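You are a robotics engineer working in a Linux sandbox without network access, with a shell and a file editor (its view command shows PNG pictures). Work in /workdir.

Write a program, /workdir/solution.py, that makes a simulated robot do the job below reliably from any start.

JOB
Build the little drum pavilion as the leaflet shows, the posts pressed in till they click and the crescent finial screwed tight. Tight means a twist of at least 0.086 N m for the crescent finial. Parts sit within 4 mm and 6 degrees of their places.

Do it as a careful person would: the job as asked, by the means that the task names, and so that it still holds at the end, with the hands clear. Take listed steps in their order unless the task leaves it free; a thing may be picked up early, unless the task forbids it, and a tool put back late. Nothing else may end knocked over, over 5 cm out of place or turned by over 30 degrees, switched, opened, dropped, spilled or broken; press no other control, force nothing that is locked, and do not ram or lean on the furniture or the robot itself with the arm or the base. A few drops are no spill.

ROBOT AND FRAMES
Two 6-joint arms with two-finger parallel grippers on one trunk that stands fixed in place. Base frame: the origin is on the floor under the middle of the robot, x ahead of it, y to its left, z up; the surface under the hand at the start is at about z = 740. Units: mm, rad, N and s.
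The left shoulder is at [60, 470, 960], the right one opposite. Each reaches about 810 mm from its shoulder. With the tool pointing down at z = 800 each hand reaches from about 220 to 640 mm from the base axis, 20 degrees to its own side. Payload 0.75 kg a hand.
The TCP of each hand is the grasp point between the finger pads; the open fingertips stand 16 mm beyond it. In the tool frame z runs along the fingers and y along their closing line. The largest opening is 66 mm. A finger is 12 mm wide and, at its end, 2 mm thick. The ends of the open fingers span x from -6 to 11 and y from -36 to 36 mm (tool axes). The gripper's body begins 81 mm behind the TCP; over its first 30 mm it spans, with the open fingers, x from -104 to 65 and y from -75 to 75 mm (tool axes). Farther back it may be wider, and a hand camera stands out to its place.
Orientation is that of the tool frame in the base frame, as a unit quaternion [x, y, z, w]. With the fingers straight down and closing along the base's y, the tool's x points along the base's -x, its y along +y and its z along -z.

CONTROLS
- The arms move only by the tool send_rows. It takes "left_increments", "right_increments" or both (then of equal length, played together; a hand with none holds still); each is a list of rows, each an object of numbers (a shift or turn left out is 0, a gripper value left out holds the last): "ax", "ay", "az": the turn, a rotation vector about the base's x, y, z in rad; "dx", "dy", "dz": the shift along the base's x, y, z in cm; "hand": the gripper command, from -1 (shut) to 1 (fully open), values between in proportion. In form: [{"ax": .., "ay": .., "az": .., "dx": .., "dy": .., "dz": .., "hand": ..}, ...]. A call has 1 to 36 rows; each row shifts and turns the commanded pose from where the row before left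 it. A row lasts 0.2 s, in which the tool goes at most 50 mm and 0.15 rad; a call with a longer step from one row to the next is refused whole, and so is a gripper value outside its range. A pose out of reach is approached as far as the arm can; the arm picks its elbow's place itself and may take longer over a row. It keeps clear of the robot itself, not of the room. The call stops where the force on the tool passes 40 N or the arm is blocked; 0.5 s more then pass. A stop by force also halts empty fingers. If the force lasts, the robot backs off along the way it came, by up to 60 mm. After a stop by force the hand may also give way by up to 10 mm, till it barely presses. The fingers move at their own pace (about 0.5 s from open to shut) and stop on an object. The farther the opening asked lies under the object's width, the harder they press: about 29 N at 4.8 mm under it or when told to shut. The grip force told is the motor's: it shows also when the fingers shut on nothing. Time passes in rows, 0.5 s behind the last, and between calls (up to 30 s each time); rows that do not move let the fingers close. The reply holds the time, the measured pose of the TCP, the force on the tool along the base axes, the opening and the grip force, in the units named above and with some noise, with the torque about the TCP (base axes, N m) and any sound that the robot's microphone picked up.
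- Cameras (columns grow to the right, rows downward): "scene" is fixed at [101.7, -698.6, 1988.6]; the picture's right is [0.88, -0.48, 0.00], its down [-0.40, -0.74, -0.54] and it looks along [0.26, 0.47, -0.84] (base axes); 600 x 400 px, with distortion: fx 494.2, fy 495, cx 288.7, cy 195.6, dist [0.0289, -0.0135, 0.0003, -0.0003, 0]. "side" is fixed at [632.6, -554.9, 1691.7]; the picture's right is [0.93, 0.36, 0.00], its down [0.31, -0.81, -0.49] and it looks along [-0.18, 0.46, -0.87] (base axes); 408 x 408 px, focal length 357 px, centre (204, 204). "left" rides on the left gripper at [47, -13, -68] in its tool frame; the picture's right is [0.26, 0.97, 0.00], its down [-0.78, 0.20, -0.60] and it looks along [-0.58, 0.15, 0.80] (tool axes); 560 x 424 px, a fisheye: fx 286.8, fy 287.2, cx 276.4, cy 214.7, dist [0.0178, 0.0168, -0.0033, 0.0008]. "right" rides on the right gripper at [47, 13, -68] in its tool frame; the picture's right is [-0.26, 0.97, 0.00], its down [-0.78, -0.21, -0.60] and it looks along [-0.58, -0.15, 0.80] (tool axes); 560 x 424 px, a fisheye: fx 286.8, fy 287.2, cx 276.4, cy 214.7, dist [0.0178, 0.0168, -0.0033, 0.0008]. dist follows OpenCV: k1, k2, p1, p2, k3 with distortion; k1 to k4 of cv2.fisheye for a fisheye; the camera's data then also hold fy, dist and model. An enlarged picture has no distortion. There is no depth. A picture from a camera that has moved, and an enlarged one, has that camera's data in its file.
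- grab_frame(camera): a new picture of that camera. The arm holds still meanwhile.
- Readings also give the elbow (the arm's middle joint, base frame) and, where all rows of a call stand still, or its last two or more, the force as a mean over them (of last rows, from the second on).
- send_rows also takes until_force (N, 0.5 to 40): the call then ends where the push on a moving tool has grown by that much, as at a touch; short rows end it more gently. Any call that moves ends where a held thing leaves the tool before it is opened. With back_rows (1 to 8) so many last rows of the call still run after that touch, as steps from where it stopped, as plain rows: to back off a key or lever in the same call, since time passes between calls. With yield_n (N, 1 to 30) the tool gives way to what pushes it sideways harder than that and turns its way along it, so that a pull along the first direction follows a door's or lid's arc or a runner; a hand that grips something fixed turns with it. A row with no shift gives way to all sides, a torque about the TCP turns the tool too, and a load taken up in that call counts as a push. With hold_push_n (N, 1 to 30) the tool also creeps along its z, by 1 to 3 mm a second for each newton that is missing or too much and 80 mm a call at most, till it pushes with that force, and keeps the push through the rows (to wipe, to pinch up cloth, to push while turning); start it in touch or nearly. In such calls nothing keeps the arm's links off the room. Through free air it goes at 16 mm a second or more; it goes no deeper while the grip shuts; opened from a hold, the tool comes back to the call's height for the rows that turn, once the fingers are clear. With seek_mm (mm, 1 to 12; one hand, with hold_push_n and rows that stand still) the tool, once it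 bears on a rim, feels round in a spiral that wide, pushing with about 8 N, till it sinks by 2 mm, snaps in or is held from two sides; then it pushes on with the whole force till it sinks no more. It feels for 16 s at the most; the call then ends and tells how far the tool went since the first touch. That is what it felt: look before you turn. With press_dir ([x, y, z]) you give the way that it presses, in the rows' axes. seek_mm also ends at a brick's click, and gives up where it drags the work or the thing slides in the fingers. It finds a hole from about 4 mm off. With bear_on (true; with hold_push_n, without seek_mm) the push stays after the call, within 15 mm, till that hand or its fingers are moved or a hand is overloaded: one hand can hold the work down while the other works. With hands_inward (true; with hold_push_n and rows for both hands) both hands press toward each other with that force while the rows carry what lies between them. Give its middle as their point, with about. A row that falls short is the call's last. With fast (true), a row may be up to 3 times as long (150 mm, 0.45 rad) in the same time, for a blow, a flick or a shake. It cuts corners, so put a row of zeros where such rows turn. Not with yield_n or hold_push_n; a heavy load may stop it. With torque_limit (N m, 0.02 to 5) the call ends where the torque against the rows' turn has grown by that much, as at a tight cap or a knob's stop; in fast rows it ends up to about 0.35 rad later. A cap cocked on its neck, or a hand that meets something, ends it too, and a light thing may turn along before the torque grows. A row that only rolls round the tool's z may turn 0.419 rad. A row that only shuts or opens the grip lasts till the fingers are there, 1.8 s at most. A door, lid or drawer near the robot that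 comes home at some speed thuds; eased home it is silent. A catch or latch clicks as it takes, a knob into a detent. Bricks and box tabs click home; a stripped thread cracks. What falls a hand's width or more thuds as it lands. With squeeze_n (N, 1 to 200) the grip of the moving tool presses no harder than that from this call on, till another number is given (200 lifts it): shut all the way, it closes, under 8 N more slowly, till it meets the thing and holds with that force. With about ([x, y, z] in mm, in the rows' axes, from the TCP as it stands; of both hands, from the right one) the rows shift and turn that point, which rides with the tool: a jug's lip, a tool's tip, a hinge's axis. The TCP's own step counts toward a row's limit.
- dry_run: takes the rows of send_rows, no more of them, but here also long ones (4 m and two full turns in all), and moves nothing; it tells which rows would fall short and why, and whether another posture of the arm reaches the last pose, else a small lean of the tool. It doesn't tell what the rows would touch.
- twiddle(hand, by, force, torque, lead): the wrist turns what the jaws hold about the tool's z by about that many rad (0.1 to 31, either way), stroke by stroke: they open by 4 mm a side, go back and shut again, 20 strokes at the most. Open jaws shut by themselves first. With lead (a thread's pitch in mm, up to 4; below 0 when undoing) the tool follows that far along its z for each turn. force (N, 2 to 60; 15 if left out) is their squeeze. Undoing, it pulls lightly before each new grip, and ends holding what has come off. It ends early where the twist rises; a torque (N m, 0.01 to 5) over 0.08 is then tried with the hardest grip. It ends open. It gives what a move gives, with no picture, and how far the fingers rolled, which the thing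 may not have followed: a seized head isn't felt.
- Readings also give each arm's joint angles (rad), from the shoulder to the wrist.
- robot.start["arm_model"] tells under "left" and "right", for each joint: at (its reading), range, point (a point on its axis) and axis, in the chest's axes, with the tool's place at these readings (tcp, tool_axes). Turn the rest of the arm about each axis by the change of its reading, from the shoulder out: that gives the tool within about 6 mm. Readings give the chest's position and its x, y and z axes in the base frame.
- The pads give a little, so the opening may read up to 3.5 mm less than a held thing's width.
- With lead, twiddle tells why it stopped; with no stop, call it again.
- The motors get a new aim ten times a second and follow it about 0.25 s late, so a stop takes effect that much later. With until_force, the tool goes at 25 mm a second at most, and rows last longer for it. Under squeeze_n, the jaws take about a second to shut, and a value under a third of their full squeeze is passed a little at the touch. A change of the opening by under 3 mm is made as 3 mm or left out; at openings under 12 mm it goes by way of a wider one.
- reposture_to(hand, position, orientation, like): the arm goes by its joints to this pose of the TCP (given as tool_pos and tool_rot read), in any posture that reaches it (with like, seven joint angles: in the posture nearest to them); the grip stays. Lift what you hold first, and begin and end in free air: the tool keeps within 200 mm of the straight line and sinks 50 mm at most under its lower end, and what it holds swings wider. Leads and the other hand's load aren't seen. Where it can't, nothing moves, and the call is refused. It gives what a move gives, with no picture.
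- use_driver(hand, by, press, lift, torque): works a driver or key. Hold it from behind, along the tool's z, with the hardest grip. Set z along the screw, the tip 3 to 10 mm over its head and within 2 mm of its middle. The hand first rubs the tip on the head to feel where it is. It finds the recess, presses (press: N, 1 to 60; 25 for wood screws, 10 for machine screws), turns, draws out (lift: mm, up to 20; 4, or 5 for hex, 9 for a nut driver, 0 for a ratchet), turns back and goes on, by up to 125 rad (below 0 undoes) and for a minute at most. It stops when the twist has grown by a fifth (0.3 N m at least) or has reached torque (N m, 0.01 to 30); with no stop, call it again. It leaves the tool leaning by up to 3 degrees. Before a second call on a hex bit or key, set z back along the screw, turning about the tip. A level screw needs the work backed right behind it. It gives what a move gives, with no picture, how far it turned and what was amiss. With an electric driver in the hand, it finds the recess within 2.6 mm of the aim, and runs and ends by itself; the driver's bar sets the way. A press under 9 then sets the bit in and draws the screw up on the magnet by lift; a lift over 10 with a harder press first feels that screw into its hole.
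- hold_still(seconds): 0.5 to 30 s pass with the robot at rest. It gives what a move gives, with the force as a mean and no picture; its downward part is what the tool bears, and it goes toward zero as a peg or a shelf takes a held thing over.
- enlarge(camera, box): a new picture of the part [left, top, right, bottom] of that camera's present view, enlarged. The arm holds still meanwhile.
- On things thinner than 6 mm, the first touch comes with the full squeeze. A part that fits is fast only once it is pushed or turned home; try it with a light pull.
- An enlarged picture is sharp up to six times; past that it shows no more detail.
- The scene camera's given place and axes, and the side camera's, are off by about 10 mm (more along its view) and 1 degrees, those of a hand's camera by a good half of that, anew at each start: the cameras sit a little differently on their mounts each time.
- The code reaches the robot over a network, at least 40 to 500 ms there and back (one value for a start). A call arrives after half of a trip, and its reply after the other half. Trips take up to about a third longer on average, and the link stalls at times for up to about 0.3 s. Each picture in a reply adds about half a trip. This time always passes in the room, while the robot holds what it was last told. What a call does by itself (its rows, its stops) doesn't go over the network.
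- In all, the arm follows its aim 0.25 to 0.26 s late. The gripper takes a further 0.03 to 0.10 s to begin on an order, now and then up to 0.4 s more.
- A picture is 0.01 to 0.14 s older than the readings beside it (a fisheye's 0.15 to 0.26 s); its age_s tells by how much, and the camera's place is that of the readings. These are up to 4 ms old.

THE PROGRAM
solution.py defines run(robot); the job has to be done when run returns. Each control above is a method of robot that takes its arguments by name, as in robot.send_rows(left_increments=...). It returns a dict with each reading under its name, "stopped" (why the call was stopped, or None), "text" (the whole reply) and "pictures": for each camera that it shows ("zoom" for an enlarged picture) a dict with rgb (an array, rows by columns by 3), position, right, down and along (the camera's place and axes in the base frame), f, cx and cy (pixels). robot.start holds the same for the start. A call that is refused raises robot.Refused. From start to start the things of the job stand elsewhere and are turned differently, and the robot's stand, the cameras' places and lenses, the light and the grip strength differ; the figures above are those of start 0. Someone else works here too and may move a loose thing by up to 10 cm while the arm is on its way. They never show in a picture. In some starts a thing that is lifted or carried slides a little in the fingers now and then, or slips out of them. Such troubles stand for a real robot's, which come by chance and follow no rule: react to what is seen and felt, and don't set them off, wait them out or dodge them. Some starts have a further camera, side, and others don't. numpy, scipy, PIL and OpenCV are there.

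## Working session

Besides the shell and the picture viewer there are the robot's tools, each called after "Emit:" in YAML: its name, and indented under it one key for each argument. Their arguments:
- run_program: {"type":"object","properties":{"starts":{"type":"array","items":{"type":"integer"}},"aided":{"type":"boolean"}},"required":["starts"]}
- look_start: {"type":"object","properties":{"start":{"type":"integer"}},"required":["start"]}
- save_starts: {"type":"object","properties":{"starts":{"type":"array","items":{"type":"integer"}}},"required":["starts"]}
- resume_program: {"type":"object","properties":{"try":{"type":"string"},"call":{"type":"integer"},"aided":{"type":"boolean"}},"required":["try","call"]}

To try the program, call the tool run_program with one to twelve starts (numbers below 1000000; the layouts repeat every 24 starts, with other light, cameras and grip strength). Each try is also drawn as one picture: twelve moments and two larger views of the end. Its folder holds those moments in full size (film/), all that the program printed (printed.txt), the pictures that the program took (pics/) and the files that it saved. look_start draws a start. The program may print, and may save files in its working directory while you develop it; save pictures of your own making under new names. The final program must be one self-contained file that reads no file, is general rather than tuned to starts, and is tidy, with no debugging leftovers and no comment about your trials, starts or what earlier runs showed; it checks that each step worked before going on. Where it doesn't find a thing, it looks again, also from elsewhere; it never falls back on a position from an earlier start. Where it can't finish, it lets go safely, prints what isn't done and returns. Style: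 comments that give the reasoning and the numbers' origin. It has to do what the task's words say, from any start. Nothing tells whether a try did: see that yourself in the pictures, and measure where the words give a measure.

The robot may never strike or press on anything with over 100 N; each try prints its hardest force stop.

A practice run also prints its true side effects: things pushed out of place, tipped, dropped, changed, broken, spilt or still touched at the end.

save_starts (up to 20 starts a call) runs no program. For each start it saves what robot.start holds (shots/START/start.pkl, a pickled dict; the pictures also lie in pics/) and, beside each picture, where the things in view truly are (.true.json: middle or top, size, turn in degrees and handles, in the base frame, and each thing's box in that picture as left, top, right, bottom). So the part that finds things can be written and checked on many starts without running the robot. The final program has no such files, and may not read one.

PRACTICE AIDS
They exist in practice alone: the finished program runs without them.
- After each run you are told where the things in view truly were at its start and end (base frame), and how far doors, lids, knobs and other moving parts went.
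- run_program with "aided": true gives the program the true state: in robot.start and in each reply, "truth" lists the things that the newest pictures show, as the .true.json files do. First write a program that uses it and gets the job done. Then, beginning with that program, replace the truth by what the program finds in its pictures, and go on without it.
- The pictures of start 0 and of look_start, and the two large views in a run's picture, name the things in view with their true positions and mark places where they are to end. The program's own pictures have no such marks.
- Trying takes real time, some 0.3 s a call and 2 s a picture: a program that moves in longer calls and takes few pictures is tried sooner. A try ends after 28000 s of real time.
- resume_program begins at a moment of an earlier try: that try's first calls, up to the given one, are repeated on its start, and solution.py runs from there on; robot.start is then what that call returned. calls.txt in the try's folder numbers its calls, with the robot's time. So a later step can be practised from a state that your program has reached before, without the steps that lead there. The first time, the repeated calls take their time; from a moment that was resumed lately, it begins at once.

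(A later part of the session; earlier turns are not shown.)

```bash
cd /workdir && cat src/k_job.py
```

```text
# ---------------------------------------------------------------------------
# The job
# ---------------------------------------------------------------------------
TRIES = 5
FACINGS = np.array([-90, -100, -110, -120]) * DEG  # turns of the base that have its front toward the robot
PITCH, DOME_TOP = 0.8, 83.6  # the rod's M5 thread, and where the finial comes to bear in the roof's frame
# Tight is 0.086 N m. The twist read is good to 0.025 N m, so well over that is asked for.
TWIST_WANTED, TWIST_ENOUGH = 0.16, 0.125


class Builder(Handler):
    def __init__(self, robot):
        super().__init__(robot)
        self.base, self.racks, self.drum, self.roof = (self.add(kind) for kind in (BASE, RACKS, DRUM, ROOF))
        self.others = [self.add(kind) for kind in (BEAM, BEAM, DOME, FINIAL)]
        self.tray = self.add(TRAY)
        for kind, pose in RACKED:
            self.add(kind, self.racks, pose)
        self.seats, self.facing = leaflet(self.base, self.roof), None
        self.steps = [("find the parts", self.find_kit), ("keep the drum from rolling", self.chock_drum),
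                      ("set the base in reach", self.set_base)]
        for kind, seats in groupby(self.seats, lambda seat: seat.kind):
            self.steps += [(f"put in a {kind.name}", partial(self.fill, seat)) for seat in seats]
            if kind is POST:  # the clicks jolt the base, and the roof will be in the way
                self.steps.append(("check the parts on the base", partial(self.inspect, DRUM, PLAQUE, BEATER)))
        self.steps += [("screw the finial tight", self.screw),
                       ("check the pavilion", partial(self.inspect, ROOF, PLAQUE, BEATER))]

    def build(self):
        while self.steps:
            self.attempt(*self.steps[0])
            self.steps.pop(0)

    def attempt(self, name, step):
        for _ in range(TRIES):
            try:
                if step != self.find_kit:
                    self.find_lost([thing for thing in self.things if thing is not self.tray])
                return step()
            except Setback as setback:
                print(f"{name}: {setback}")
                for arm in self.arms:
                    with suppress(Setback):
                        self.back_off(arm)
        raise Defeat(f"no success in {TRIES} tries")

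    def finish(self):
        """Puts back whatever is still held and takes the hands clear."""
        for arm in self.arms:
            with suppress(Setback):
                self.back_off(arm)
                if arm.held:
                    self.set_down(arm, arm.taken_from)
            with suppress(Setback):
                self.park(arm)

    def find_kit(self):
        """A first look where each thing is likeliest; whatever this misses is then sought everywhere."""
        self.wake()
        for arm, area, things in zip(self.arms, (LEFT_AREA, RIGHT_AREA),
                                     ([self.racks, self.drum], [self.roof, *self.others, self.tray])):
            # The base lies flat at a known height, so it shows each arm's errors and ties the two together.
            self.survey(MIDDLE_AREA, [self.base], arm=arm)
            if self.base.known:
                self.match(arm, self.overview(arm, (self.base.pose[:2, 3], 90)), self.base)
            self.survey(area, things, fallen=False, arm=arm)

    def chock_drum(self):
        """Taking parts from the tray jolts it: a drum that lies near its rim could roll off the table."""
        x, y, _ = (inv(self.racks.pose) @ self.drum.pose)[:3, 3]
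        if not self.drum.carrier and abs(x) < 85 and abs(y) < 115:
            return
        arm = self.drum.carrier or self.pick(self.drum, self.racks.pose @ CHOCKS)
        self.choose_twin(arm, self.racks.pose @ CHOCKS)
        self.go(arm, self.tool_for(arm, raised(self.racks.pose @ CHOCKS, 70)))
        self.match(arm, arm.snap(), self.racks, self.whole(self.racks))
        self.set_down(arm, self.racks.pose @ CHOCKS)

    # -- the base --------------------------------------------------------------------------------------------
    def best_facing(self, goals):
        """The turn of that pose of the base at which the hands reach the seats best."""
        takings = {thing.kind: self.takings(thing) for thing in {each.kind: each for each in self.things}.values()}

        def effort(goal):
            return sum(min([30] + [cost + arm.strain(tool) for cost, arm, _, grips in takings[seat.kind]
                                   for tool in goal @ seat.in_base @ grips[::1 if seat.kind.twins else 2]])
                       for seat in self.seats) + 3 * abs(yaw_of(goal) - FACINGS[0])

        return yaw_of(min(goals, key=effort))

    def base_way(self):
        """Poses that bring the base between the trays, facing the robot, where the hands reach every seat."""
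        start = self.base.pose
        things = [thing for thing in self.things if thing.known and thing.carrier is None and thing is not self.base]
        obstacles = [(thing.shape, thing.pose) for thing in things]
        parts = [(thing.shape, thing.pose) for thing in things if thing.kind.depth]
        # The trays reach 155 mm from their middles, so there is table under the base's middle and well before it.
        x = np.mean([tray.pose[0, 3] for tray in (self.racks, self.tray) if tray.known]) - 120

        def goal_for(yaw):
            return max((at(x, y, BASE_TOP, yaw) for y in range(-200, 201, 5)),
                       key=lambda pose: clearance(BASE.shape, pose, obstacles, 12)
                       + clearance(BASE.shape, pose, parts, 50) / 8 - abs(pose[1, 3] - 10) / 20)

        self.facing = self.facing or self.best_facing([goal_for(yaw) for yaw in FACINGS])
        goal = goal_for(self.facing)
        if norm((goal - start)[:3, 3]) < 12 and abs(wrap(yaw_of(start) - self.facing)) < 6 * DEG:
            return []
        ways = []
        for share, shift in product((0, 0.3, 0.6, 1), range(-45, 46, 9)):
            pivot = between(goal, start, share)[:3, 3] + (0, shift, 0)
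            stops, way = [start, at(*pivot, yaw_of(start)), at(*pivot, self.facing), goal], [start]
            for a, b in zip(stops, stops[1:]):
                step = six(inv(a) @ b)
                count = int(norm(step[:3]) / 0.17 + norm(step[3:]) / 20) + 1
                way += [between(a, b, (k + 1) / count) for k in range(count)]
            rubs = [12 - clearance(BASE.shape, pose, obstacles, 12) for pose in way]
            ways.append((max(rubs) + np.sum(rubs) / 10 + (pivot[0] - x) / 30 + abs(shift) / 30, way))
        return min(ways, key=lambda option: option[0])[1]

    def set_base(self):
        for _ in range(6):
            way = self.base_way()
            if not way:
                return
            self.drag_base(way)

    def drag_base(self, way):
        """The base is too heavy and too wide to lift. This pinches the bridge between its slots and drags it
        along the way, as far as one grip reaches."""
        base, options = self.base, []
        for arm, heading, tilt, roll in product(self.free_arms, BASE.headings, np.arange(-30, 51, 10) * DEG, (0, -0.2, 0.2)):
            grip = at(z=-4 - 17 * abs(roll)) @ frame((0, roll, 0)) @ grip_pose(BASE, (0, 0, 0), heading, tilt)
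            strains = np.array([max(arm.strain(pose @ grip), arm.strain(pose @ grip @ at(z=-STANDOFF))) for pose in way])
            count = np.argmax(np.r_[strains, np.inf] > 3)
            if count > 1:
                options.append((strains[:count].max() + 6 * tilt ** 2 + 60 * abs(roll) - count, arm, grip, count))
        if not options:
            raise Setback("the base is out of reach")
        _, arm, grip, count = min(options, key=lambda option: option[0])
        self.park(self.other(arm))
        self.go(arm, base.pose @ grip @ at(z=-STANDOFF), BASE.opening)
        for back in (20, 17, 0):
            if not self.match(arm, arm.snap(), base):
                base.lose()
                raise Setback("the base isn't where it was")
            arm.move(base.pose @ grip @ at(z=-back), 6)
        arm.set_opening(0, squeeze_n=FULL_SQUEEZE)
        if abs(arm.opening - BASE.width) > 4:
            self.belief.loosen(base.where, base.slack())
            raise Setback("the fingers didn't close on the base")
        try:
            arm.follow([q for a, b in zip([base.pose] + way[1:], way[1:count]) for q in arm.line(b @ grip, 20, a @ grip)])
            arm.relax()
        finally:
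            end = arm.pose @ inv(grip)
            self.belief.reset(base.where, at(*end[:2, 3], BASE_TOP, yaw_of(end)), base.slack())
        arm.set_opening(BASE.opening)
        arm.move(arm.pose_at(arm.aim) @ at(z=-STANDOFF), 7)
        for thing in (self.racks, *self.others):  # it may have brushed them
            self.belief.loosen(thing.where, thing.slack() / 4)
        if not self.match(arm, arm.snap(), base):
            base.lose()
            raise Setback("the base didn't follow")

    # -- the parts -------------------------------------------------------------------------------------------
    def fill(self, seat):
        taken = [each.thing for each in self.seats]
        thing = seat.thing = seat.thing or next(t for t in self.things if t.kind is seat.kind and t not in taken)
        if seat is self.seats[0] and thing.carrier is not self.base:
            self.set_base()  # should someone have moved it, this is the last chance to take it by its slots
        arm = thing.carrier if thing.carrier in self.arms else None
        if thing.kind is BEATER and norm(self.miss(thing, seat.pose)[:2]) < 5:  # it only leans in its hole
            arm = arm or self.grasp(thing, seat.pose)
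        else:
            arm = arm or self.pick(thing, seat.pose)
            self.insert(arm, seat)
        if thing.kind is POST:
            self.press(arm, seat)
        elif thing.kind is BEATER:
            self.balance(arm, seat)
        self.let_go(arm, seat.carrier)
        seen = self.watch(seat)
        if thing.kind is POST:  # it is one with the base now, and shows the cameras where the base is
            self.base.shape = self.base.shape.joined(thing.shape, seat.local)
            self.things.remove(thing)
        elif not seen:
            thing.lose()
            raise Setback(f"the {thing.kind.name} didn't stay")
        elif not self.sits(seat):
            raise Setback(f"the {thing.kind.name} sits askew")

    def sits(self, seat):
        """Whether the part is well within the 4 mm and 6 degrees allowed; a beater, whether it stands on its foot.
        One camera can be misled by a wrong edge, so before a no the other has the last word."""
        def within():
            off, middle = inv(seat.pose) @ seat.thing.pose, seat.kind.shape.middle
            lean = np.arccos(min(1, abs(off[0, 0]))) if seat.kind is DRUM else lean_of(off)
            return norm(apply(off, middle) - middle) < 3.2 and lean < (1.5 if seat.kind is BEATER else 4.5) * DEG

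        return within() or self.watch(seat, -1) and within()

    def balance(self, arm, seat):
        """A beater is top-heavy and its hole is wide: once it leans on the rim, it creeps over to 10 degrees.
        Its flat foot holds it up to 2.5 degrees. So it is set plumb, all push is taken off, and the fingers
        part by a hair first, which lets it come to rest between them."""
        for _ in range(4):
            if self.miss(seat.thing, seat.pose)[2] < 0.9 * DEG:
                break
            arm.move(self.tool_for(arm, raised(seat.pose, 3)), 3)
            arm.follow(arm.line(self.tool_for(arm, raised(seat.pose, -0.7)), 2))
            self.belief.loosen(seat.thing.where, seat.thing.slack() / 8)
            self.watch(seat)
        arm.relax()
        arm.set_opening(BEATER.width + 1.6)

    def press(self, arm, seat):
        """Pushes straight down, ever harder, till the post clicks. Each joint is set off by its share of the force."""
        q = arm.reach(self.tool_for(arm, raised(seat.pose, -0.5)))
        for force in (6, 9, 12, 15, 18):
            if arm.clicked or self.miss(seat.thing, seat.pose)[1] < -3:
                break
            arm.follow([q - force * jacobian(arm.hand, q)[5] / STIFFNESS], rest=2)
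        arm.relax()
        if not arm.clicked:
            raise Setback("the post didn't click")

    # -- the finial ------------------------------------------------------------------------------------------
    def plan_strokes(self, finial):
        """The rod is too far out for an upright hand, so a tilted one swings about it.
        Gives the arm, its grip and the angles that a stroke runs through (clockwise from above)."""
        foot, obstacles, options = at(*finial.pose[:3, 3]), self.obstacles(finial), []
        for arm, tilt, swing in product(self.arms, TILTS, (60, 50, 40, 30)):
            grip = grip_pose(FINIAL, FINIAL.grips[0], np.arctan2(*(foot[:3, 3] - SHOULDER[arm.hand])[1::-1]), tilt)
            cost = max(self.hold_cost(arm, foot @ at(yaw=a * DEG) @ grip, FINIAL.opening, obstacles) for a in (swing, 0, -swing))
            options.append((cost + 4 * tilt ** 2 - swing / 20, arm, grip, np.arange(swing, -swing - 1, -5) * DEG))
        cost, *plan = min(options, key=lambda option: option[0])
        if cost == np.inf:
            raise Setback("the finial is out of reach")
        return plan

    def screw(self):
        seat, roof_seat = self.seats[-1], next(each for each in self.seats if each.kind is ROOF)
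        finial, roof = seat.thing, self.roof
        finial.shape = SPUN_FINIAL
        arm, grip, angles = self.plan_strokes(finial)

        def tool(angle, share=0.0):
            """The roof has play on the beams; with share, the hand eases it back toward their middle."""
            drift = ((roof_seat.pose - roof.pose)[:3, 3] * (1, 1, 0)).clip(-1.5, 1.5)
            return at(*apply(roof.pose, (0, 0, finial.where.value[2, 3])) + share * drift, angle) @ grip

        def twists(enough=np.inf):
            """Turns in steps of 5 degrees and reads the twist, as means of two neighbouring readings."""
            readings = []
            for angle in angles[1:15]:
                arm.follow([arm.reach(tool(angle))], rest=2)
                readings.append(arm.twist)
                if len(readings) > 1 and np.mean(readings[-2:]) > enough:
                    break
            return np.convolve(readings, (0.5, 0.5), "valid")

        def swing_back():
            arm.relax()
            arm.set_opening(FINIAL.opening)
            self.belief.loosen(roof.where, spread((0.05, 0.05, 0.7), (1, 1, 0.05)))
            self.belief.loosen(finial.where, spread(0.1, (0.1, 0.1, 0.3)))
            now = yaw_of(arm.pose_at(arm.aim) @ inv(grip))
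            arm.follow([arm.reach(tool(angle)) for angle in np.linspace(now, angles[0], int((angles[0] - now) / 0.14) + 2)])
            arm.learn_lag()
            for each in self.arms:
                picture = each.snap(np.vstack([roof.corners, finial.corners]) if each is arm else seat.points)
                self.match(each, picture, roof)
            if not self.look_at(self.other(arm), finial) and not self.watch(seat):
                raise Setback("the finial can't be seen")
            arm.move(tool(angles[0]), 4)

        self.face(self.other(arm), seat.points, [tool(angle) for angle in (angles[0], 0, angles[-1])], finial)
        self.go(arm, tool(0) @ at(z=-STANDOFF), FINIAL.opening)
        self.watch(seat)
        arm.move(tool(0), 6)
        swing_back()
        idle = twists().mean()  # the joints' own friction, read with open fingers
        turned_by, best = 0.0, []
        for _ in range(60):
            swing_back()
            if best and (best[-1] > TWIST_WANTED or sum(twist > TWIST_ENOUGH for twist in best) > 1):
                break
            # The thread runs free for about six turns. A light grip slips on the nut before it could strip it.
            bearing = turned_by > 2 * np.pi * 6.3
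            if not bearing:
                arm.set_opening(0, squeeze_n=20)
                try:
                    arm.follow([arm.reach(tool(angle, k / len(angles))) for k, angle in enumerate(angles)], torque_limit=0.12)
                    turned_by += angles[0] - angles[-1]
                except Stopped:
                    swing_back()
                    bearing = finial.where.value[2, 3] < DOME_TOP + 1.5 * PITCH
            if bearing:
                arm.set_opening(0, squeeze_n=FULL_SQUEEZE)
                best.append(twists(idle + TWIST_WANTED).max() - idle)
        else:
            raise Defeat("the finial doesn't get tight")
        print(f"the finial is tight: {max(best):.2f} N m")
        arm.move(arm.pose_at(arm.aim) @ at(z=-STANDOFF), 7)

    # -- the last look ---------------------------------------------------------------------------------------
    def inspect(self, *kinds):
        """Looks at these parts from two sides, and sets right any that has shifted."""
        for seat in self.seats:
            if seat.kind in kinds:
                if seat.thing.carrier is seat.carrier:
                    self.belief.loosen(seat.thing.where, spread(2, 0.5))
                    for arm in self.arms:
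                        self.face(arm, seat.points, but=seat.thing)
                    if not self.watch(seat) and not self.watch(seat):
                        raise Setback(f"the {seat.kind.name} isn't seen in its place")
                if seat.thing.carrier is not seat.carrier or not self.sits(seat):
                    if seat.kind is ROOF:
                        raise Setback("the roof sits askew")
                    self.fill(seat)


def run(robot):
    builder = Builder(robot)
    try:
        builder.build()
    except (Defeat, robot.Refused) as reason:
        print(f"Giving up: {reason}. Not done: " + "; ".join(name for name, _ in builder.steps))
    builder.finish()
```

```bash
cd /workdir && cat src/a_geometry.py src/b_kinematics.py src/d_belief.py
```

```text
from contextlib import suppress
from functools import cached_property, lru_cache, partial
from itertools import groupby, product

import cv2
import numpy as np
from scipy.spatial import ConvexHull
from scipy.spatial.transform import Rotation

# ---------------------------------------------------------------------------
# Poses and solids (mm and rad; a pose is a 4 x 4 matrix)
# ---------------------------------------------------------------------------
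DEG = np.pi / 180
UP = np.array([0.0, 0.0, 1.0])
inv, norm = np.linalg.inv, np.linalg.norm


def frame(turn=(0, 0, 0), shift=(0, 0, 0)):
    pose = np.eye(4)
    pose[:3, :3] = cv2.Rodrigues(np.array(turn, float))[0]
    pose[:3, 3] = shift
    return pose


def at(x=0.0, y=0.0, z=0.0, yaw=0.0):
    return frame((0, 0, yaw), (x, y, z))


def nudge(step):
    """The pose for six numbers: a rotation vector and a shift."""
    return frame(step[:3], step[3:])


def six(pose):
    return np.r_[Rotation.from_matrix(pose[:3, :3]).as_rotvec(), pose[:3, 3]]


def apply(pose, points):
    return np.asarray(points, float) @ pose[:3, :3].T + pose[:3, 3]


def unit(v):
    return v / (norm(v, axis=-1, keepdims=True) + 1e-12)


def wrap(angle):
    return (angle + np.pi) % (2 * np.pi) - np.pi


def yaw_of(pose):
    return np.arctan2(pose[1, 0], pose[0, 0])


def lean_of(pose):
    return np.arccos(np.clip(pose[2, 2], -1, 1))


def between(a, b, share):
    """The pose that share of the straight way from a to b."""
    pose = frame(six(b @ inv(a))[:3] * share) @ a
    pose[:3, 3] = a[:3, 3] + share * (b[:3, 3] - a[:3, 3])
    return pose


def spread(turn, shift):
    """A pose's covariance from standard deviations in degrees and mm."""
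    return np.diag(np.r_[np.ones(3) * turn * DEG, np.ones(3) * shift] ** 2)


class Solid:
    """A convex body. Its tone tells how its outline differs from what lies behind it."""

    def __init__(self, points, tone=None):
        self.points, self.tone = np.array(points, float), tone
        hull = ConvexHull(self.points)
        self.planes = np.unique(hull.equations.round(5), axis=0)
        face, side = np.nonzero(hull.neighbors > np.arange(len(hull.neighbors))[:, None])
        normals = np.stack([hull.equations[face, :3], hull.equations[hull.neighbors[face, side], :3]], 1)
        ends = np.stack([hull.simplices[face, (side + 1) % 3], hull.simplices[face, (side + 2) % 3]], 1)
        bent = norm(normals[:, 0] - normals[:, 1], axis=1) > 1e-4
        self.edges, self.normals = self.points[ends[bent]], normals[bent]
        self.middle = self.points.mean(0)
        self.radius = norm(self.points - self.middle, axis=1).max()

    def moved(self, pose):
        return Solid(apply(pose, self.points), self.tone)

    def outline(self, eye):
        """The edges between a face that the eye sees and one that it doesn't."""
        seen = np.einsum("ekj,ej->ek", self.normals, eye - self.edges[:, 0]) > 0
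        return self.edges[seen[:, 0] != seen[:, 1]]

    def entry(self, eye, points, margin):
        """Where the rays from the eye enter the swollen body (1 is at the point; inf: they miss)."""
        rate = (points - eye) @ self.planes[:, :3].T + 1e-12
        cut = (margin - self.planes[:, 3] - self.planes[:, :3] @ eye) / rate
        first = np.where(rate < 0, cut, -np.inf).max(1)
        last = np.where(rate > 0, cut, np.inf).min(1)
        return np.where((first < last) & (last > 0), first, np.inf)


class Rim:
    """A closed line on a flat face, such as the mouth of a hole, seen only from the face's side."""

    def __init__(self, points, tone, normal=UP):
        points = np.array(points, float)
        self.edges = np.stack([points, np.roll(points, 1, 0)], 1)
        self.middle, self.tone, self.normal = points.mean(0), tone, np.array(normal, float)
        swollen = points + 1.2 * unit(points - self.middle)
        self.patch = Solid(np.vstack([swollen, swollen - self.normal]), tone)

    def outline(self, eye):
        return self.edges if unit(eye - self.middle) @ self.normal > 0.12 else self.edges[:0]


class Shape:
    def __init__(self, solids, rims=()):
        self.solids, self.rims = list(solids), list(rims)
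        self.points = np.vstack([solid.points for solid in self.solids])
        self.middle = (self.points.min(0) + self.points.max(0)) / 2
        self.radius = norm(self.points - self.middle, axis=1).max()
        self.coarseness = np.clip(self.radius / 15, 3, 8)  # how far off it may be and still be recognised

    def joined(self, other, pose):
        return Shape(self.solids + [solid.moved(pose) for solid in other.solids], self.rims)

    def gap(self, points):
        """About how far the nearest of the points lies outside (below 0: inside)."""
        points = np.atleast_2d(points)
        columns = np.vstack([points.T, np.ones(len(points))])
        return min((solid.planes @ columns).max(0).min() for solid in self.solids)

    @cached_property
    def corners(self):
        return thinned(self.points)

    @cached_property
    def cloud(self):
        """Points along all edges."""
        edges = np.vstack([solid.edges for solid in self.solids])
        return thinned(np.vstack([self.points] + [np.linspace(a, b, int(norm(b - a) / 4) + 2) for a, b in edges]))


def thinned(points):
    return points[np.unique(np.floor(points / 4), axis=0, return_index=True)[1]]


def clearance(shape, pose, obstacles, enough=30.0):
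    """The least distance to any (shape, pose). Convex bodies come closest at an edge or a corner."""
    back = inv(pose)
    for other, place in obstacles:
        local = back @ place
        if shape.gap(apply(local, other.middle)) - other.radius < enough:
            enough = min(enough, shape.gap(apply(local, other.cloud)), other.gap(apply(inv(local), shape.corners)))
    return enough


def rectangle(length, width, z, x=0.0, y=0.0):
    return [(x + a * length / 2, y + b * width / 2, z) for a, b in ((1, 1), (-1, 1), (-1, -1), (1, -1))]


def circle(radius, z, x=0.0, y=0.0, sides=24):
    angles = np.arange(sides) * 2 * np.pi / sides
    return [(x + radius * np.cos(a), y + radius * np.sin(a), z) for a in angles]


def block(length, width, foot, top, x=0.0, y=0.0, tone=None):
    return Solid(rectangle(length, width, foot, x, y) + rectangle(length, width, top, x, y), tone)


def bevelled(length, width, foot, top, tone, bevel=0.6):
    """A block with its edges broken."""
    rings = [rectangle(length - 2 * a, width - 2 * b, z) for a, b, c in bevel * (1 - np.eye(3)) for z in (foot + c, top - c)]
    return Solid(np.vstack(rings), tone)


def turned(profile, tone=None):
    """A convex piece of lathe work from (radius, height) pairs."""
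    return Solid([point for radius, z in profile for point in circle(radius, z)], tone)
# ---------------------------------------------------------------------------
# The arms' kinematics (lengths as in robot.start["arm_model"], less its locked third joint)
# ---------------------------------------------------------------------------
HANDS = ("left", "right")
SIDE = {"left": 1, "right": -1}
OTHER = {"left": "right", "right": "left"}
SHOULDER = {hand: np.array([60.0, 470.0 * SIDE[hand], 960.0]) for hand in HANDS}
CRANK, UPPER_ARM, FOREARM, WRIST = 59.55, 300.0, 300.0, 199.75
JOINT_LOW = np.array([-3.054, -1.815, 0.035, -3.054, -1.832, -3.054])
JOINT_HIGH = np.array([3.054, 1.221, 3.106, 3.054, 2.199, 3.054])
# Where a hand's camera is meant to sit in the tool frame.
MOUNT = {"left": frame((-0.5442, -0.4184, 1.2642), (47.4, -12.6, -67.9)),
         "right": frame((-0.4479, -0.5824, 1.7600), (47.4, 12.6, -67.9))}


def links(hand, q):
    """The frames of the six joints, and last the tool's."""
    side = SIDE[hand]
    frames = [frame((0, 0, -side * q[0]), SHOULDER[hand])]
    for turn, shift in (((0, q[1], 0), (0, 0, 0)), ((0, q[2] - np.pi / 2, 0), (CRANK, 0, UPPER_ARM)),
                        ((-side * q[3], 0, 0), (FOREARM, 0, 0)), ((0, q[4], 0), (0, 0, 0)),
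                        ((-side * q[5], 0, 0), (0, 0, 0)), ((0, np.pi / 2, 0), (WRIST, 0, 0))):
        frames.append(frames[-1] @ frame(turn, shift))
    return frames


def forward(hand, q):
    return links(hand, q)[-1]


def jacobian(hand, q):
    """The tool's turn (rows 0 to 2) and shift along the base's axes for each joint."""
    frames, side = links(hand, q), SIDE[hand]
    axes = np.array([sign * f[:3, k] for f, k, sign in zip(frames, (2, 1, 1, 0, 1, 0), (-side, 1, 1, -side, 1, -side))])
    return np.vstack([axes.T, np.cross(axes, [frames[-1][:3, 3] - f[:3, 3] for f in frames[:6]]).T])


def inverse(hand, pose, near=None):
    """Joint angles for a tool pose, elbow up (None: too far). The wrist is bent down, or is the one closer to near."""
    side = SIDE[hand]
    wrist = pose[:3, 3] - WRIST * pose[:3, 2] - SHOULDER[hand]
    upper, crank, span = np.hypot(CRANK, UPPER_ARM), np.arctan2(CRANK, UPPER_ARM), norm(wrist)
    if not 30 < span < upper + FOREARM:
        return None
    heading = np.arctan2(wrist[1], wrist[0])
    raised = np.arccos((upper ** 2 + span ** 2 - FOREARM ** 2) / (2 * upper * span))
    shoulder = np.arccos(wrist[2] / span) - raised - crank
    elbow = np.pi - np.arccos((upper ** 2 + FOREARM ** 2 - span ** 2) / (2 * upper * FOREARM)) + crank
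    forearm = frame((0, 0, heading)) @ frame((0, shoulder + elbow - np.pi / 2, 0))
    m = (inv(forearm) @ pose @ frame((0, -np.pi / 2, 0)))[:3, :3]
    q = np.array([-side * heading, shoulder, elbow, -side * np.arctan2(m[1, 0], -m[2, 0]),
                  np.arccos(np.clip(m[0, 0], -1, 1)), -side * np.arctan2(m[0, 1], m[0, 2])])
    if near is None:
        return q
    flipped = np.r_[q[:3], wrap(q[3] + np.pi), -q[4], wrap(q[5] + np.pi)]
    return min((q, flipped), key=lambda option: abs(option[3] - near[3]))


def pointing(heading, tilt, point=(0, 0, 0)):
    """A tool pose with the fingers tilted from straight down toward the heading, closing across it."""
    return at(*point, heading) @ frame((0, np.pi - tilt, 0))
# ---------------------------------------------------------------------------
# One Kalman filter for all that is uncertain: the arms' errors, the cameras' mounts, the parts' poses
# ---------------------------------------------------------------------------
def adjoint(pose):
    """Takes a nudge in the pose's own frame to the frame that the pose is given in."""
    turn = pose[:3, :3]
    return np.block([[turn, np.zeros((3, 3))], [np.cross(np.eye(3), pose[:3, 3]) @ turn, turn]])


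class Unknown:
    """A pose, or six joint angles, with six rows in the filter's covariance."""

    def __init__(self, value, rows):
        self.value, self.rows = value, rows

    def shift(self, step):
        self.value = self.value + step if self.value.ndim == 1 else self.value @ nudge(step)


class Place:
    """A pose in the room, and how it moves with each unknown that it hangs on."""

    def __init__(self, pose=np.eye(4), slopes=()):
        self.pose, self.slopes = pose, tuple(slopes)

    def then(self, unknown):
        pose = self.pose @ unknown.value
        return Place(pose, self.slopes + ((unknown, adjoint(pose)),))

    def moved(self, pose):
        return Place(self.pose @ pose, self.slopes)


class Belief:
    def __init__(self):
        self.unknowns, self.covariance = [], np.zeros((0, 0))

    def add(self, value, covariance):
        size = len(self.covariance)
        self.unknowns.append(Unknown(value, slice(size, size + 6)))
        self.covariance = np.pad(self.covariance, (0, 6))
        self.loosen(self.unknowns[-1], covariance)
        return self.unknowns[-1]

    def loosen(self, unknown, covariance):
        self.covariance[unknown.rows, unknown.rows] += covariance

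    def reset(self, unknown, value, covariance):
        unknown.value = value
        self.covariance[unknown.rows] = self.covariance[:, unknown.rows] = 0
        self.loosen(unknown, covariance)

    def relation(self, a, b):
        """Place b's pose in place a, and the nudge of it that each number in the filter makes."""
        slopes = np.zeros((6, len(self.covariance)))
        for place, sign in ((a, -1), (b, 1)):
            for unknown, slope in place.slopes:
                slopes[:, unknown.rows] += sign * slope
        return inv(a.pose) @ b.pose, adjoint(inv(b.pose)) @ slopes

    def expect(self, a, b):
        pose, slopes = self.relation(a, b)
        return pose, slopes @ self.covariance @ slopes.T

    def rehang(self, unknown, carrier, place):
        """From now on the unknown stands for the place's pose in the carrier."""
        change = np.eye(len(self.covariance))
        unknown.value, change[unknown.rows] = self.relation(carrier, place)
        self.covariance = change @ self.covariance @ change.T

    def learn(self, a, b, pose, weight, pull=np.zeros(6)):
        """Takes in that place b() was measured at this pose in place a(); weight and pull as in Fit."""
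        total = np.zeros(len(self.covariance))
        for _ in range(3):  # at first the errors are degrees, too large for one linear step
            now, slopes = self.relation(a(), b())
            shared = self.covariance @ slopes.T
            gain = shared @ inv(np.eye(6) + weight @ slopes @ shared)
            step = gain @ (pull - weight @ (six(inv(pose) @ now) - slopes @ total)) - total
            total += step
            for unknown in self.unknowns:
                unknown.shift(step[unknown.rows])
        self.covariance -= gain @ weight @ shared.T
        self.covariance = (self.covariance + self.covariance.T) / 2
```

```bash
cd /workdir && cat src/e_parts.py src/f_arm.py
```

```text
# ---------------------------------------------------------------------------
# The kit and the hand, as measured from close-up pictures
# ---------------------------------------------------------------------------
TABLE = 740.0
TRAY_TOP, BASE_TOP = TABLE + 8, TABLE + 26
PAD = np.array([3.6, 0.0, 16.0])  # the middle of a fingertip's edge, in the tool frame
WIDE_OPEN = 66.0
BOTH = (1, -1)


@lru_cache(None)
def finger_shape(opening):
    """The fingers taper and toe in, so that their very tips meet."""
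    corners = [(-1.37, -0.1, 16), (8.59, -0.1, 16), (-1.37, 1.5, 16), (8.59, 1.69, 16),
               (-26.4, 6.9, -54), (22.5, 6.9, -54), (-26.4, 30, -54), (22.5, 32.8, -54)]
    return Shape(Solid([(x, s * (opening / 2 + y), z) for x, y, z in corners], "dark") for s in BOTH)


@lru_cache(None)
def hand_shape(hand, opening):
    carriages = [block(44, 30, -75, -54, y=s * (opening / 2 + 20), tone="dark") for s in BOTH]
    body = [block(46, 150, -98, -73, tone="dark"), block(70, 72, -228, -98, x=-5, tone="dark"),
            block(76, 46, -140, -92, x=-68, tone="dark"), block(36, 32, -98, -58, 50, -14 * SIDE[hand], "dark")]
    return Shape(finger_shape(opening).solids + carriages + body)


FOREARM_SHAPE = Shape([block(FOREARM + 40, 64, -28, 28, x=-FOREARM / 2, tone="dark")])
FURNITURE = [(Shape([block(400, 1240, 780, 860)]), np.eye(4)),  # the plate that the arms stand on, with their margin
             (Shape([block(1000, 1800, TABLE - 40, TABLE, x=700)]), np.eye(4))]
UPRIGHT, LYING, ON_ITS_SIDE = np.eye(4), frame((0, np.pi / 2, 0)), frame((np.pi / 2, 0, 0))


class Kind:
    """A sort of part. Its frame has z up as it is built in.

    twins: in how many turns about z it looks the same (0: it is round).
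    rests: the ways it can lie; wobble: by how many degrees it may lean then, as on a tray's edge.
    grips: points to pinch; headings: the ways the hand may face there; width: what the fingers close on.
    deep: how far the fingertips reach past the point; spare: how much wider they open, in all.
    depth: how far it sinks from the first touch to its seat.
    """

    def __init__(self, name, shape, twins, rests=(UPRIGHT,), wobble=2.0, grips=(), headings=(0,), width=0, deep=0,
                 spare=0, depth=0):
        self.name, self.shape, self.twins, self.rests, self.wobble = name, shape, twins, rests, wobble
        self.grips, self.headings = grips, np.array(headings) * DEG
        self.width, self.deep, self.opening, self.depth = width, deep, min(round(width + spare), WIDE_OPEN), depth


# The base's frame is in the middle of its top; its front, with the plaque's slot, is toward -y.
BASE = Kind("base", Shape(
    [block(220, 144, -26, 0), block(226, 150, -26, -14)],
    [Rim(circle(5.15, 0, 75 * a, 36 * b), "dark") for a, b in product(BOTH, BOTH)]
    + [Rim(circle(3.77, 0, 98 * s, -60), "dark") for s in BOTH]
    + [Rim(rectangle(11.4, 57.5, 0, 23 * s), "dark") for s in BOTH]
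    + [Rim(rectangle(81.7, 4.4, 0, 0, -59), "dark"), Rim(rectangle(219.8, 143.8, 0), "any")]),
    twins=1, wobble=0.05, grips=[(0, 0, -4)], headings=(90, 270), width=34.6, deep=4, spare=6)
CRADLE = Kind("cradle", Shape(
    [bevelled(10, 56, 0, 21.2, "dark")]
    + [bevelled(10, 8, -26, 39.1, "dark").moved(frame((s * np.pi / 4, 0, 0), (0, 0, 39.5))) for s in BOTH]),
    twins=2, grips=[(0, 0, 39.5)], headings=(90,), width=10, deep=4, spare=14, depth=14)
DRUM = Kind("drum", Shape(
    [turned([(radius, s * z) for radius, z in ((26.9, 20.8), (26.3, 34.9)) for s in BOTH], "red").moved(LYING)]
    + [turned([(26.2, s * 35.2), (26.2, s * 44.9), (24.5, s * 46.4)], "any").moved(LYING) for s in BOTH]),
    twins=2, wobble=4, grips=[(0, 0, 0)], width=53, deep=9, spare=13, depth=3)
PLAQUE = Kind("plaque", Shape([block(80, 3, 0, 40, tone="green")]),
              twins=2, grips=[(x, 0, 34) for x in (0, -15, 15, -30, 30)], width=3, deep=5, spare=9,
              depth=14)
BEATER = Kind("beater", Shape(
    [turned([(3, 0), (3, 55)], "any"), turned([(4, 55), (7, 57.8), (7, 70.9), (3.9, 74)], "any")]),
    twins=0, grips=[(0, 0, 64.5)], width=14, deep=6, spare=14, depth=14)
POST = Kind("post", Shape(
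    [turned([(4.5, 0), (4.5, 13)], "dark"), turned([(6.92, 13), (6.92, 125)], "dark"),
     turned([(3.5, 125), (3.5, 132.7), (1.8, 136)], "dark")]),
    twins=0, grips=[(0, 0, z) for z in (75, 90, 105)], width=14, deep=8, spare=16,
    depth=13)
BEAM = Kind("beam", Shape([bevelled(180, 16, 0, 13.3, "any")], [Rim(circle(4.4, 13.3, 75 * s), "dark") for s in BOTH]),
            twins=2, grips=[(0, 0, 7.5)], width=16, deep=3, spare=12, depth=11)
ROOF = Kind("roof", Shape(
    [block(190, 104, 0, 7), Solid(rectangle(208, 123.6, 7) + rectangle(208, 123.6, 10) + rectangle(40, 38, 39.6), "green"),
     block(33.4, 33.4, 39.6, 56.6, tone="red"), turned([(2.4, 56.6), (2.4, 92)], "any")]),
    twins=2, grips=[(0, 0, 50)], headings=(0, 90), width=34, deep=5, spare=20, depth=7)
DOME = Kind("dome", Shape(
    [turned([(16.1, 0), (16.1, 5.9)], "gold"), turned([(9.9, 23.9), (6.9, 27)], "gold"),
     turned([(17.7, 5.9), (18.6, 7), (19.5, 11), (18.8, 15), (16.9, 18), (14.5, 21), (10, 24)], "gold")],
    [Rim(circle(3.25, 27), "dark")]),
    twins=0, wobble=12, grips=[(0, 0, 11.5)], width=36, deep=6, spare=17, depth=35.4)
CRESCENT = [[(radius * np.sin(share * end), 1.6 * s, z - radius * np.cos(share * end))
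             for radius, z, end in ((11, 26, 139 * DEG), (8.8, 29.3, 124 * DEG)) for s in BOTH]
            for share in np.linspace(-1, 1, 11)]
FINIAL = Kind("finial", Shape(
    [Solid(circle(9, 0, sides=12) + circle(9, 12, sides=12) + circle(2, 16.5, sides=12), "gold")]
    + [Solid(a + b, "gold") for a, b in zip(CRESCENT, CRESCENT[1:])]),
    twins=2, grips=[(0, 0, 8)], headings=(15, 45, 135, 165), width=17.4, deep=3, spare=14,
    depth=4)
SPUN_FINIAL = Shape([turned([(8.85, 0), (8.85, 12), (2, 16.5)], "gold"), turned([(4, 16.5), (11, 24), (10, 34)])])

# A tray's frame is in the middle of its top, with y away from the robot.
TRAY = Kind("tray", Shape([block(250, 310, -8, 0)], [Rim(rectangle(250, 310, 0), "pale")]), twins=2, wobble=0.05)
RACKS = Kind("tray with the racks", Shape(
    TRAY.shape.solids + [block(100, 20, 0, 12, 60, -100), block(204, 77, 0, 11, 1, 17.5), block(201, 32, 0, 16, -6.5, 115)],
    TRAY.shape.rims), twins=1, wobble=0.05)
RACKED = ([(PLAQUE, at(60, -100))] + [(CRADLE, at(x, 17.5)) for x in (-25, -85)]
          + [(BEATER, at(x, 17.5)) for x in (90, 40)] + [(POST, at(x, 115, 3)) for x in (75, 20, -35, -90)])
ROOF_PLACE = at(0, 0, 117.8)  # on the beams, in the base's frame
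CHOCKS = at(-60, -96, 26.6)  # where the drum can't roll


class Thing:
    """One part or tray. Its pose is kept relative to its carrier: an arm, another thing, or None for the room."""

    def __init__(self, belief, kind, carrier=None, pose=np.eye(4)):
        self.belief, self.kind, self.shape, self.carrier = belief, kind, kind.shape, carrier
        self.where = belief.add(pose, spread((1.5, 1.5, 1), (1.5, 1.5, 0.3)))  # the play in a rack
        self.lost = carrier is None

    def place(self):
        return (self.carrier.place() if self.carrier else Place()).then(self.where)

    @property
    def pose(self):
        return self.place().pose

    @property
    def known(self):
        return not self.lost and (not isinstance(self.carrier, Thing) or self.carrier.known)

    @property
    def corners(self):
        return apply(self.pose, self.shape.corners)

    def in_room(self, covariance, pose):
        """A covariance along the room's axes and about the thing's middle, put into its own frame."""
        change = adjoint(inv(pose) @ at(*apply(pose, self.kind.shape.middle)))
        return change @ covariance @ change.T

    def slack(self):
        """The covariance of what may happen to it unnoticed. Between the fingers it can only swivel and slide."""
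        if self.carrier is None:
            wobble = self.kind.wobble / 2
            return self.in_room(spread((wobble, wobble, 3), (4, 4, min(wobble, 1))), self.pose)
        if isinstance(self.carrier, Thing):
            return spread(3, 2)
        pads = adjoint(inv(self.where.value) @ at(*PAD) @ at(z=-5))
        return pads @ spread((1.5, 4, 1.5), (3, 0.6, 3)) @ pads.T

    def hang_on(self, carrier, twin=np.eye(4)):
        self.belief.rehang(self.where, carrier.place() if carrier else Place(), self.place().moved(twin))
        self.carrier = carrier

    def lose(self):
        self.hang_on(None)
        self.lost = True


class Seat:
    """Where a part belongs on its carrier.

    sights: points of the carrier that the cameras need to see while the part is lined up.
    aside: how far the part is pressed sideways at the end, so that it rests against a wall of its hole.
    """

    def __init__(self, kind, carrier, local, sights=None, aside=(0, 0, 0)):
        self.kind, self.carrier, self.local, self.aside, self.thing = kind, carrier, local, aside, None
        self.in_base = ROOF_PLACE @ local if carrier.kind is ROOF else local
        self.sights = sights or apply(local, circle(12, kind.depth + 2, sides=6) + [(0, 0, kind.depth + 20)])

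    @property
    def pose(self):
        return self.carrier.pose @ self.local

    @property
    def points(self):
        return apply(self.carrier.pose, self.sights)


def leaflet(base, roof):
    """The seats in the leaflet's order."""
    lantern = circle(26, 42, sides=4) + [(0, 0, z) for z in (94, 98, 102)]
    return ([Seat(CRADLE, base, at(23 * s, 0, -14)) for s in BOTH]
            + [Seat(DRUM, base, at(0, 0, 69.5)), Seat(PLAQUE, base, at(0, -59, -14), aside=(0, -2, 0))]
            + [Seat(BEATER, base, at(98 * s, -60, -14)) for s in BOTH]
            + [Seat(POST, base, at(75 * a, 36 * b, -13)) for a, b in product(BOTH, BOTH)]
            + [Seat(BEAM, base, at(0, 36 * s, 112), list(product((84, -84), [36 * s], (3, 125, 130)))) for s in BOTH]
            + [Seat(ROOF, base, ROOF_PLACE, list(product((92, -92), (46, -46), (3, 110)))),
               Seat(DOME, roof, at(0, 0, 56.6), lantern), Seat(FINIAL, roof, at(0, 0, 88), lantern)])
# ---------------------------------------------------------------------------
# An arm: where its tool and camera truly are, and moves that allow for its joints' friction
# ---------------------------------------------------------------------------
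# A joint comes to rest off its command: it sags under the hand's weight, and friction holds it back.
# Both grow with the weight's lever about it. Fitted to the readings, this leaves about 0.7 mm at the tool.
SAG = np.array([0, 41.5, 23.4, 40, 40, 0]) * 1e-6  # rad for each mm of lever
FRICTION = np.array([1.6, 2.2, 5.5, 3.3, 3.2, 1.3]) * 1e-3
LOAD_FRICTION = np.array([0, 23.6, 0, 0, 0, 0]) * 1e-6
PLAY = spread(0.15, 0.5)  # what the fixed errors of the joints leave unexplained at each stop
STIFFNESS = np.array([200, 200, 200, 60, 60, 30]) * 1000.0  # N mm for each rad that a joint is held off


class Setback(Exception):
    """Something didn't work out; the step may be tried again."""


class Stopped(Setback):
    """A move ended early."""


class Defeat(Exception):
    """The job can't be finished."""


class Arm:
    def __init__(self, robot, belief, hand):
        self.robot, self.belief, self.hand = robot, belief, hand
        # The stated errors: degrees in the joints, millimetres in the stand, about 6 mm and 0.5 degrees in the mount.
        self.root = belief.add(at(*SHOULDER[hand]), spread(0.2, 7))
        self.offsets = belief.add(np.zeros(6), np.eye(6) * (1.8 * DEG) ** 2)
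        self.play = belief.add(np.eye(4), PLAY)
        self.mount = belief.add(MOUNT[hand], spread(0.45, (3.5, 4, 6.5)))
        self.lens = Picture(robot.start["pictures"][hand], hand)
        self.owed, self.sense = np.zeros(3), np.ones(6)
        self.held = self.taken_from = None
        self.shut = self.clicked = False
        self.read(robot.start)
        self.aim, self.command = self.q, self.q - self.lag(self.q, 0)

    def read(self, reply):
        # The tool's pose is told more finely than the joints are.
        coarse = np.delete(reply[self.hand + "_joint angles"], 2)
        fine = inverse(self.hand, frame(Rotation.from_quat(reply[self.hand + "_tool_rot"]).as_rotvec(),
                                        reply[self.hand + "_tool_pos"]), coarse)
        self.q = coarse if fine is None else fine
        self.opening, self.twist = reply[self.hand + "_opening"], reply[self.hand + "_moment"][2]
        self.clicked |= "snap" in reply.get("text", "")
        self.belief.reset(self.play, np.eye(4), PLAY)

    def place(self):
        root = Place().then(self.root).moved(at(*-SHOULDER[self.hand]))
        q = self.q + self.offsets.value
        tool = forward(self.hand, q)
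        slope = adjoint(root.pose @ at(*tool[:3, 3])) @ jacobian(self.hand, q)
        return Place(root.pose @ tool, root.slopes + ((self.offsets, slope),)).then(self.play)

    def eye(self):
        return self.place().then(self.mount)

    @property
    def pose(self):
        return self.place().pose

    @property
    def stand(self):
        return self.root.value @ at(*-SHOULDER[self.hand])

    def pose_at(self, q):
        return self.stand @ forward(self.hand, q + self.offsets.value)

    def joints_for(self, pose):
        """The readings at which the tool truly has this pose (None: out of reach)."""
        q = inverse(self.hand, inv(self.stand) @ pose)
        if q is None:
            return None
        q = q - self.offsets.value
        # Near a straight elbow or wrist, the robot's joints no longer follow the rows as they are meant.
        usable = (q > JOINT_LOW + 0.1).all() and (q < JOINT_HIGH - 0.1).all() and q[2] > 0.45 and q[4] > 0.2
        return q if usable else None

    def reach(self, pose):
        q = self.joints_for(pose)
        if q is None:
            raise Setback(f"the {self.hand} arm doesn't reach")
        return q

    def strain(self, pose):
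        """How awkward a pose is for this arm: about 0 to 3, inf if it can't be had."""
        q = self.joints_for(pose)
        if q is None:
            return np.inf
        near_ends = np.maximum(0, [(1.1 - q[2]) / 0.4, (0.6 - q[4]) / 0.25, (abs(q[5]) - 2.5) / 0.2])
        return near_ends @ near_ends + 0.3 * q[3] ** 2 + 0.1 * q[5] ** 2

    def bodies(self, q=None):
        """The hand and the forearm as (shape, pose)."""
        tool = self.pose if q is None else self.pose_at(q)
        wrist = self.stand @ links(self.hand, (self.q if q is None else q) + self.offsets.value)[3]
        return [(hand_shape(self.hand, round(self.opening)), tool), (FOREARM_SHAPE, wrist)]

    def snap(self, points=None, border=14):
        """A picture by the hand's camera, enlarged as far as these points of the room stay in it."""
        if points is None:
            data = self.robot.grab_frame(camera=self.hand)["pictures"][self.hand]
        else:
            size = self.lens.size
            pixels = self.lens.project(apply(inv(self.eye().pose), points)).clip(0, size)
            half = np.clip(np.ptp(pixels, axis=0).max() / 2 + border, size[0] / 12, size[1] / 2)  # sharp up to 6 times
            middle = np.clip((pixels.min(0) + pixels.max(0)) / 2, half, size - half)
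            box = [int(value) for value in (*(middle - half), *(middle + half))]
            data = self.robot.enlarge(camera=self.hand, box=box)["pictures"]["zoom"]
        self.belief.loosen(self.play, PLAY)
        return Picture(data, self.hand)

    def anchor(self):
        """Commands the pose that the arm has, with no push left in it. Rows let the command stray; this doesn't."""
        q = self.q - self.lag(self.q, 0)
        pose = forward(self.hand, q)
        with suppress(self.robot.Refused):  # as it is near the other arm
            self.read(self.robot.reposture_to(hand=self.hand, position=pose[:3, 3].tolist(),
                                              orientation=Rotation.from_matrix(pose[:3, :3]).as_quat().tolist(),
                                              like=np.insert(q, 2, 0).tolist()))
            self.command = q
        self.aim, self.owed = self.q, np.zeros(3)
        return self.command is q

    def send(self, commands, opening=None, **options):
        """Sends commands for the joints as rows of the tool's pose."""
        rows, start, load = [], self.q, self.held
        self.shut = self.shut if opening is None else opening == 0
        for q in commands:
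            before, after = forward(self.hand, self.command), forward(self.hand, q)
            turn, shift = six(after @ inv(before))[:3], after[:3, 3] - before[:3, 3] + self.owed
            count = int(max(norm(turn) / 0.149, norm(shift) / 49.5)) + 1
            row = dict(zip(("ax", "ay", "az", "dx", "dy", "dz"), (np.r_[turn, shift / 10] / count).tolist()))
            rows += [row if opening is None else {**row, "hand": 2 * opening / WIDE_OPEN - 1}] * count
            self.command, self.owed = q, np.zeros(3)
        for first in range(0, len(rows), 36):
            reply = self.robot.send_rows(**{self.hand + "_increments": rows[first:first + 36]}, **options)
            self.read(reply)
            if self.held and self.opening < 0.3 * self.held.kind.width:
                self.held.lose()
                self.held = None
            if reply["stopped"] or "out of reach" in reply["text"]:
                self.command = self.q
                self.anchor()
                raise Stopped(f"the {self.hand} arm was stopped: {reply['stopped'] or 'out of reach'}")
        self.belief.loosen(self.offsets, np.eye(6) * (0.04 * DEG) ** 2 * norm(self.q - start))
        if self.held is not load:
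            raise Setback(f"the {load.kind.name} slipped out of the fingers")

    def lag(self, q, sense):
        """Readings less commands at these joint angles, after each joint turned in this sense (1 or -1)."""
        slopes = jacobian(self.hand, q)
        lever = -slopes[5] + np.cross(slopes[:3].T, 120 * forward(self.hand, q)[:3, 2])[:, 2]  # the hand's weight lies 120 mm back
        return SAG * lever - sense * (FRICTION + LOAD_FRICTION * np.abs(lever))

    def follow(self, path, opening=None, rest=1, **options):
        """Leads the joints' readings through the path, each command ahead by its joint's lag."""
        commands = []
        for q in path:
            self.sense = np.where(np.abs(q - self.aim) > 1e-4, np.sign(q - self.aim), self.sense)
            ready = self.aim - self.lag(self.aim, self.sense)
            if not commands and np.abs(ready - self.command).max() > 0.004:
                commands.append(ready)  # first take up the friction, so that all joints set off together
            commands.append(q - self.lag(q, self.sense))
            self.aim = q
        self.send(commands + commands[-1:] * rest, opening, **options)

    def learn_lag(self):
        """After a move through free air: a share of its error, such as a load's sag, is made up in the next."""
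        self.owed = 0.3 * (forward(self.hand, self.aim) - forward(self.hand, self.q))[:3, 3].clip(-8, 8)

    def line(self, end, step, start=None):
        """Joint angles along the straight way to a tool pose, about step mm apart."""
        start = self.pose_at(self.aim) if start is None else start
        way = six(inv(start) @ end)
        count = int(np.hypot(norm(way[3:]), 200 * norm(way[:3])) / step) + 1
        return [self.reach(between(start, end, (k + 1) / count)) for k in range(count)]

    def move(self, end, step):
        self.follow(self.line(end, step))
        self.learn_lag()

    def set_opening(self, opening, **options):
        self.send([self.command], opening, **options)

    def relax(self):
        """Takes all push off: the commands go to the middle of the friction around where the joints are."""
        if not self.anchor():
            self.send([self.q - self.lag(self.q, 0)])
```

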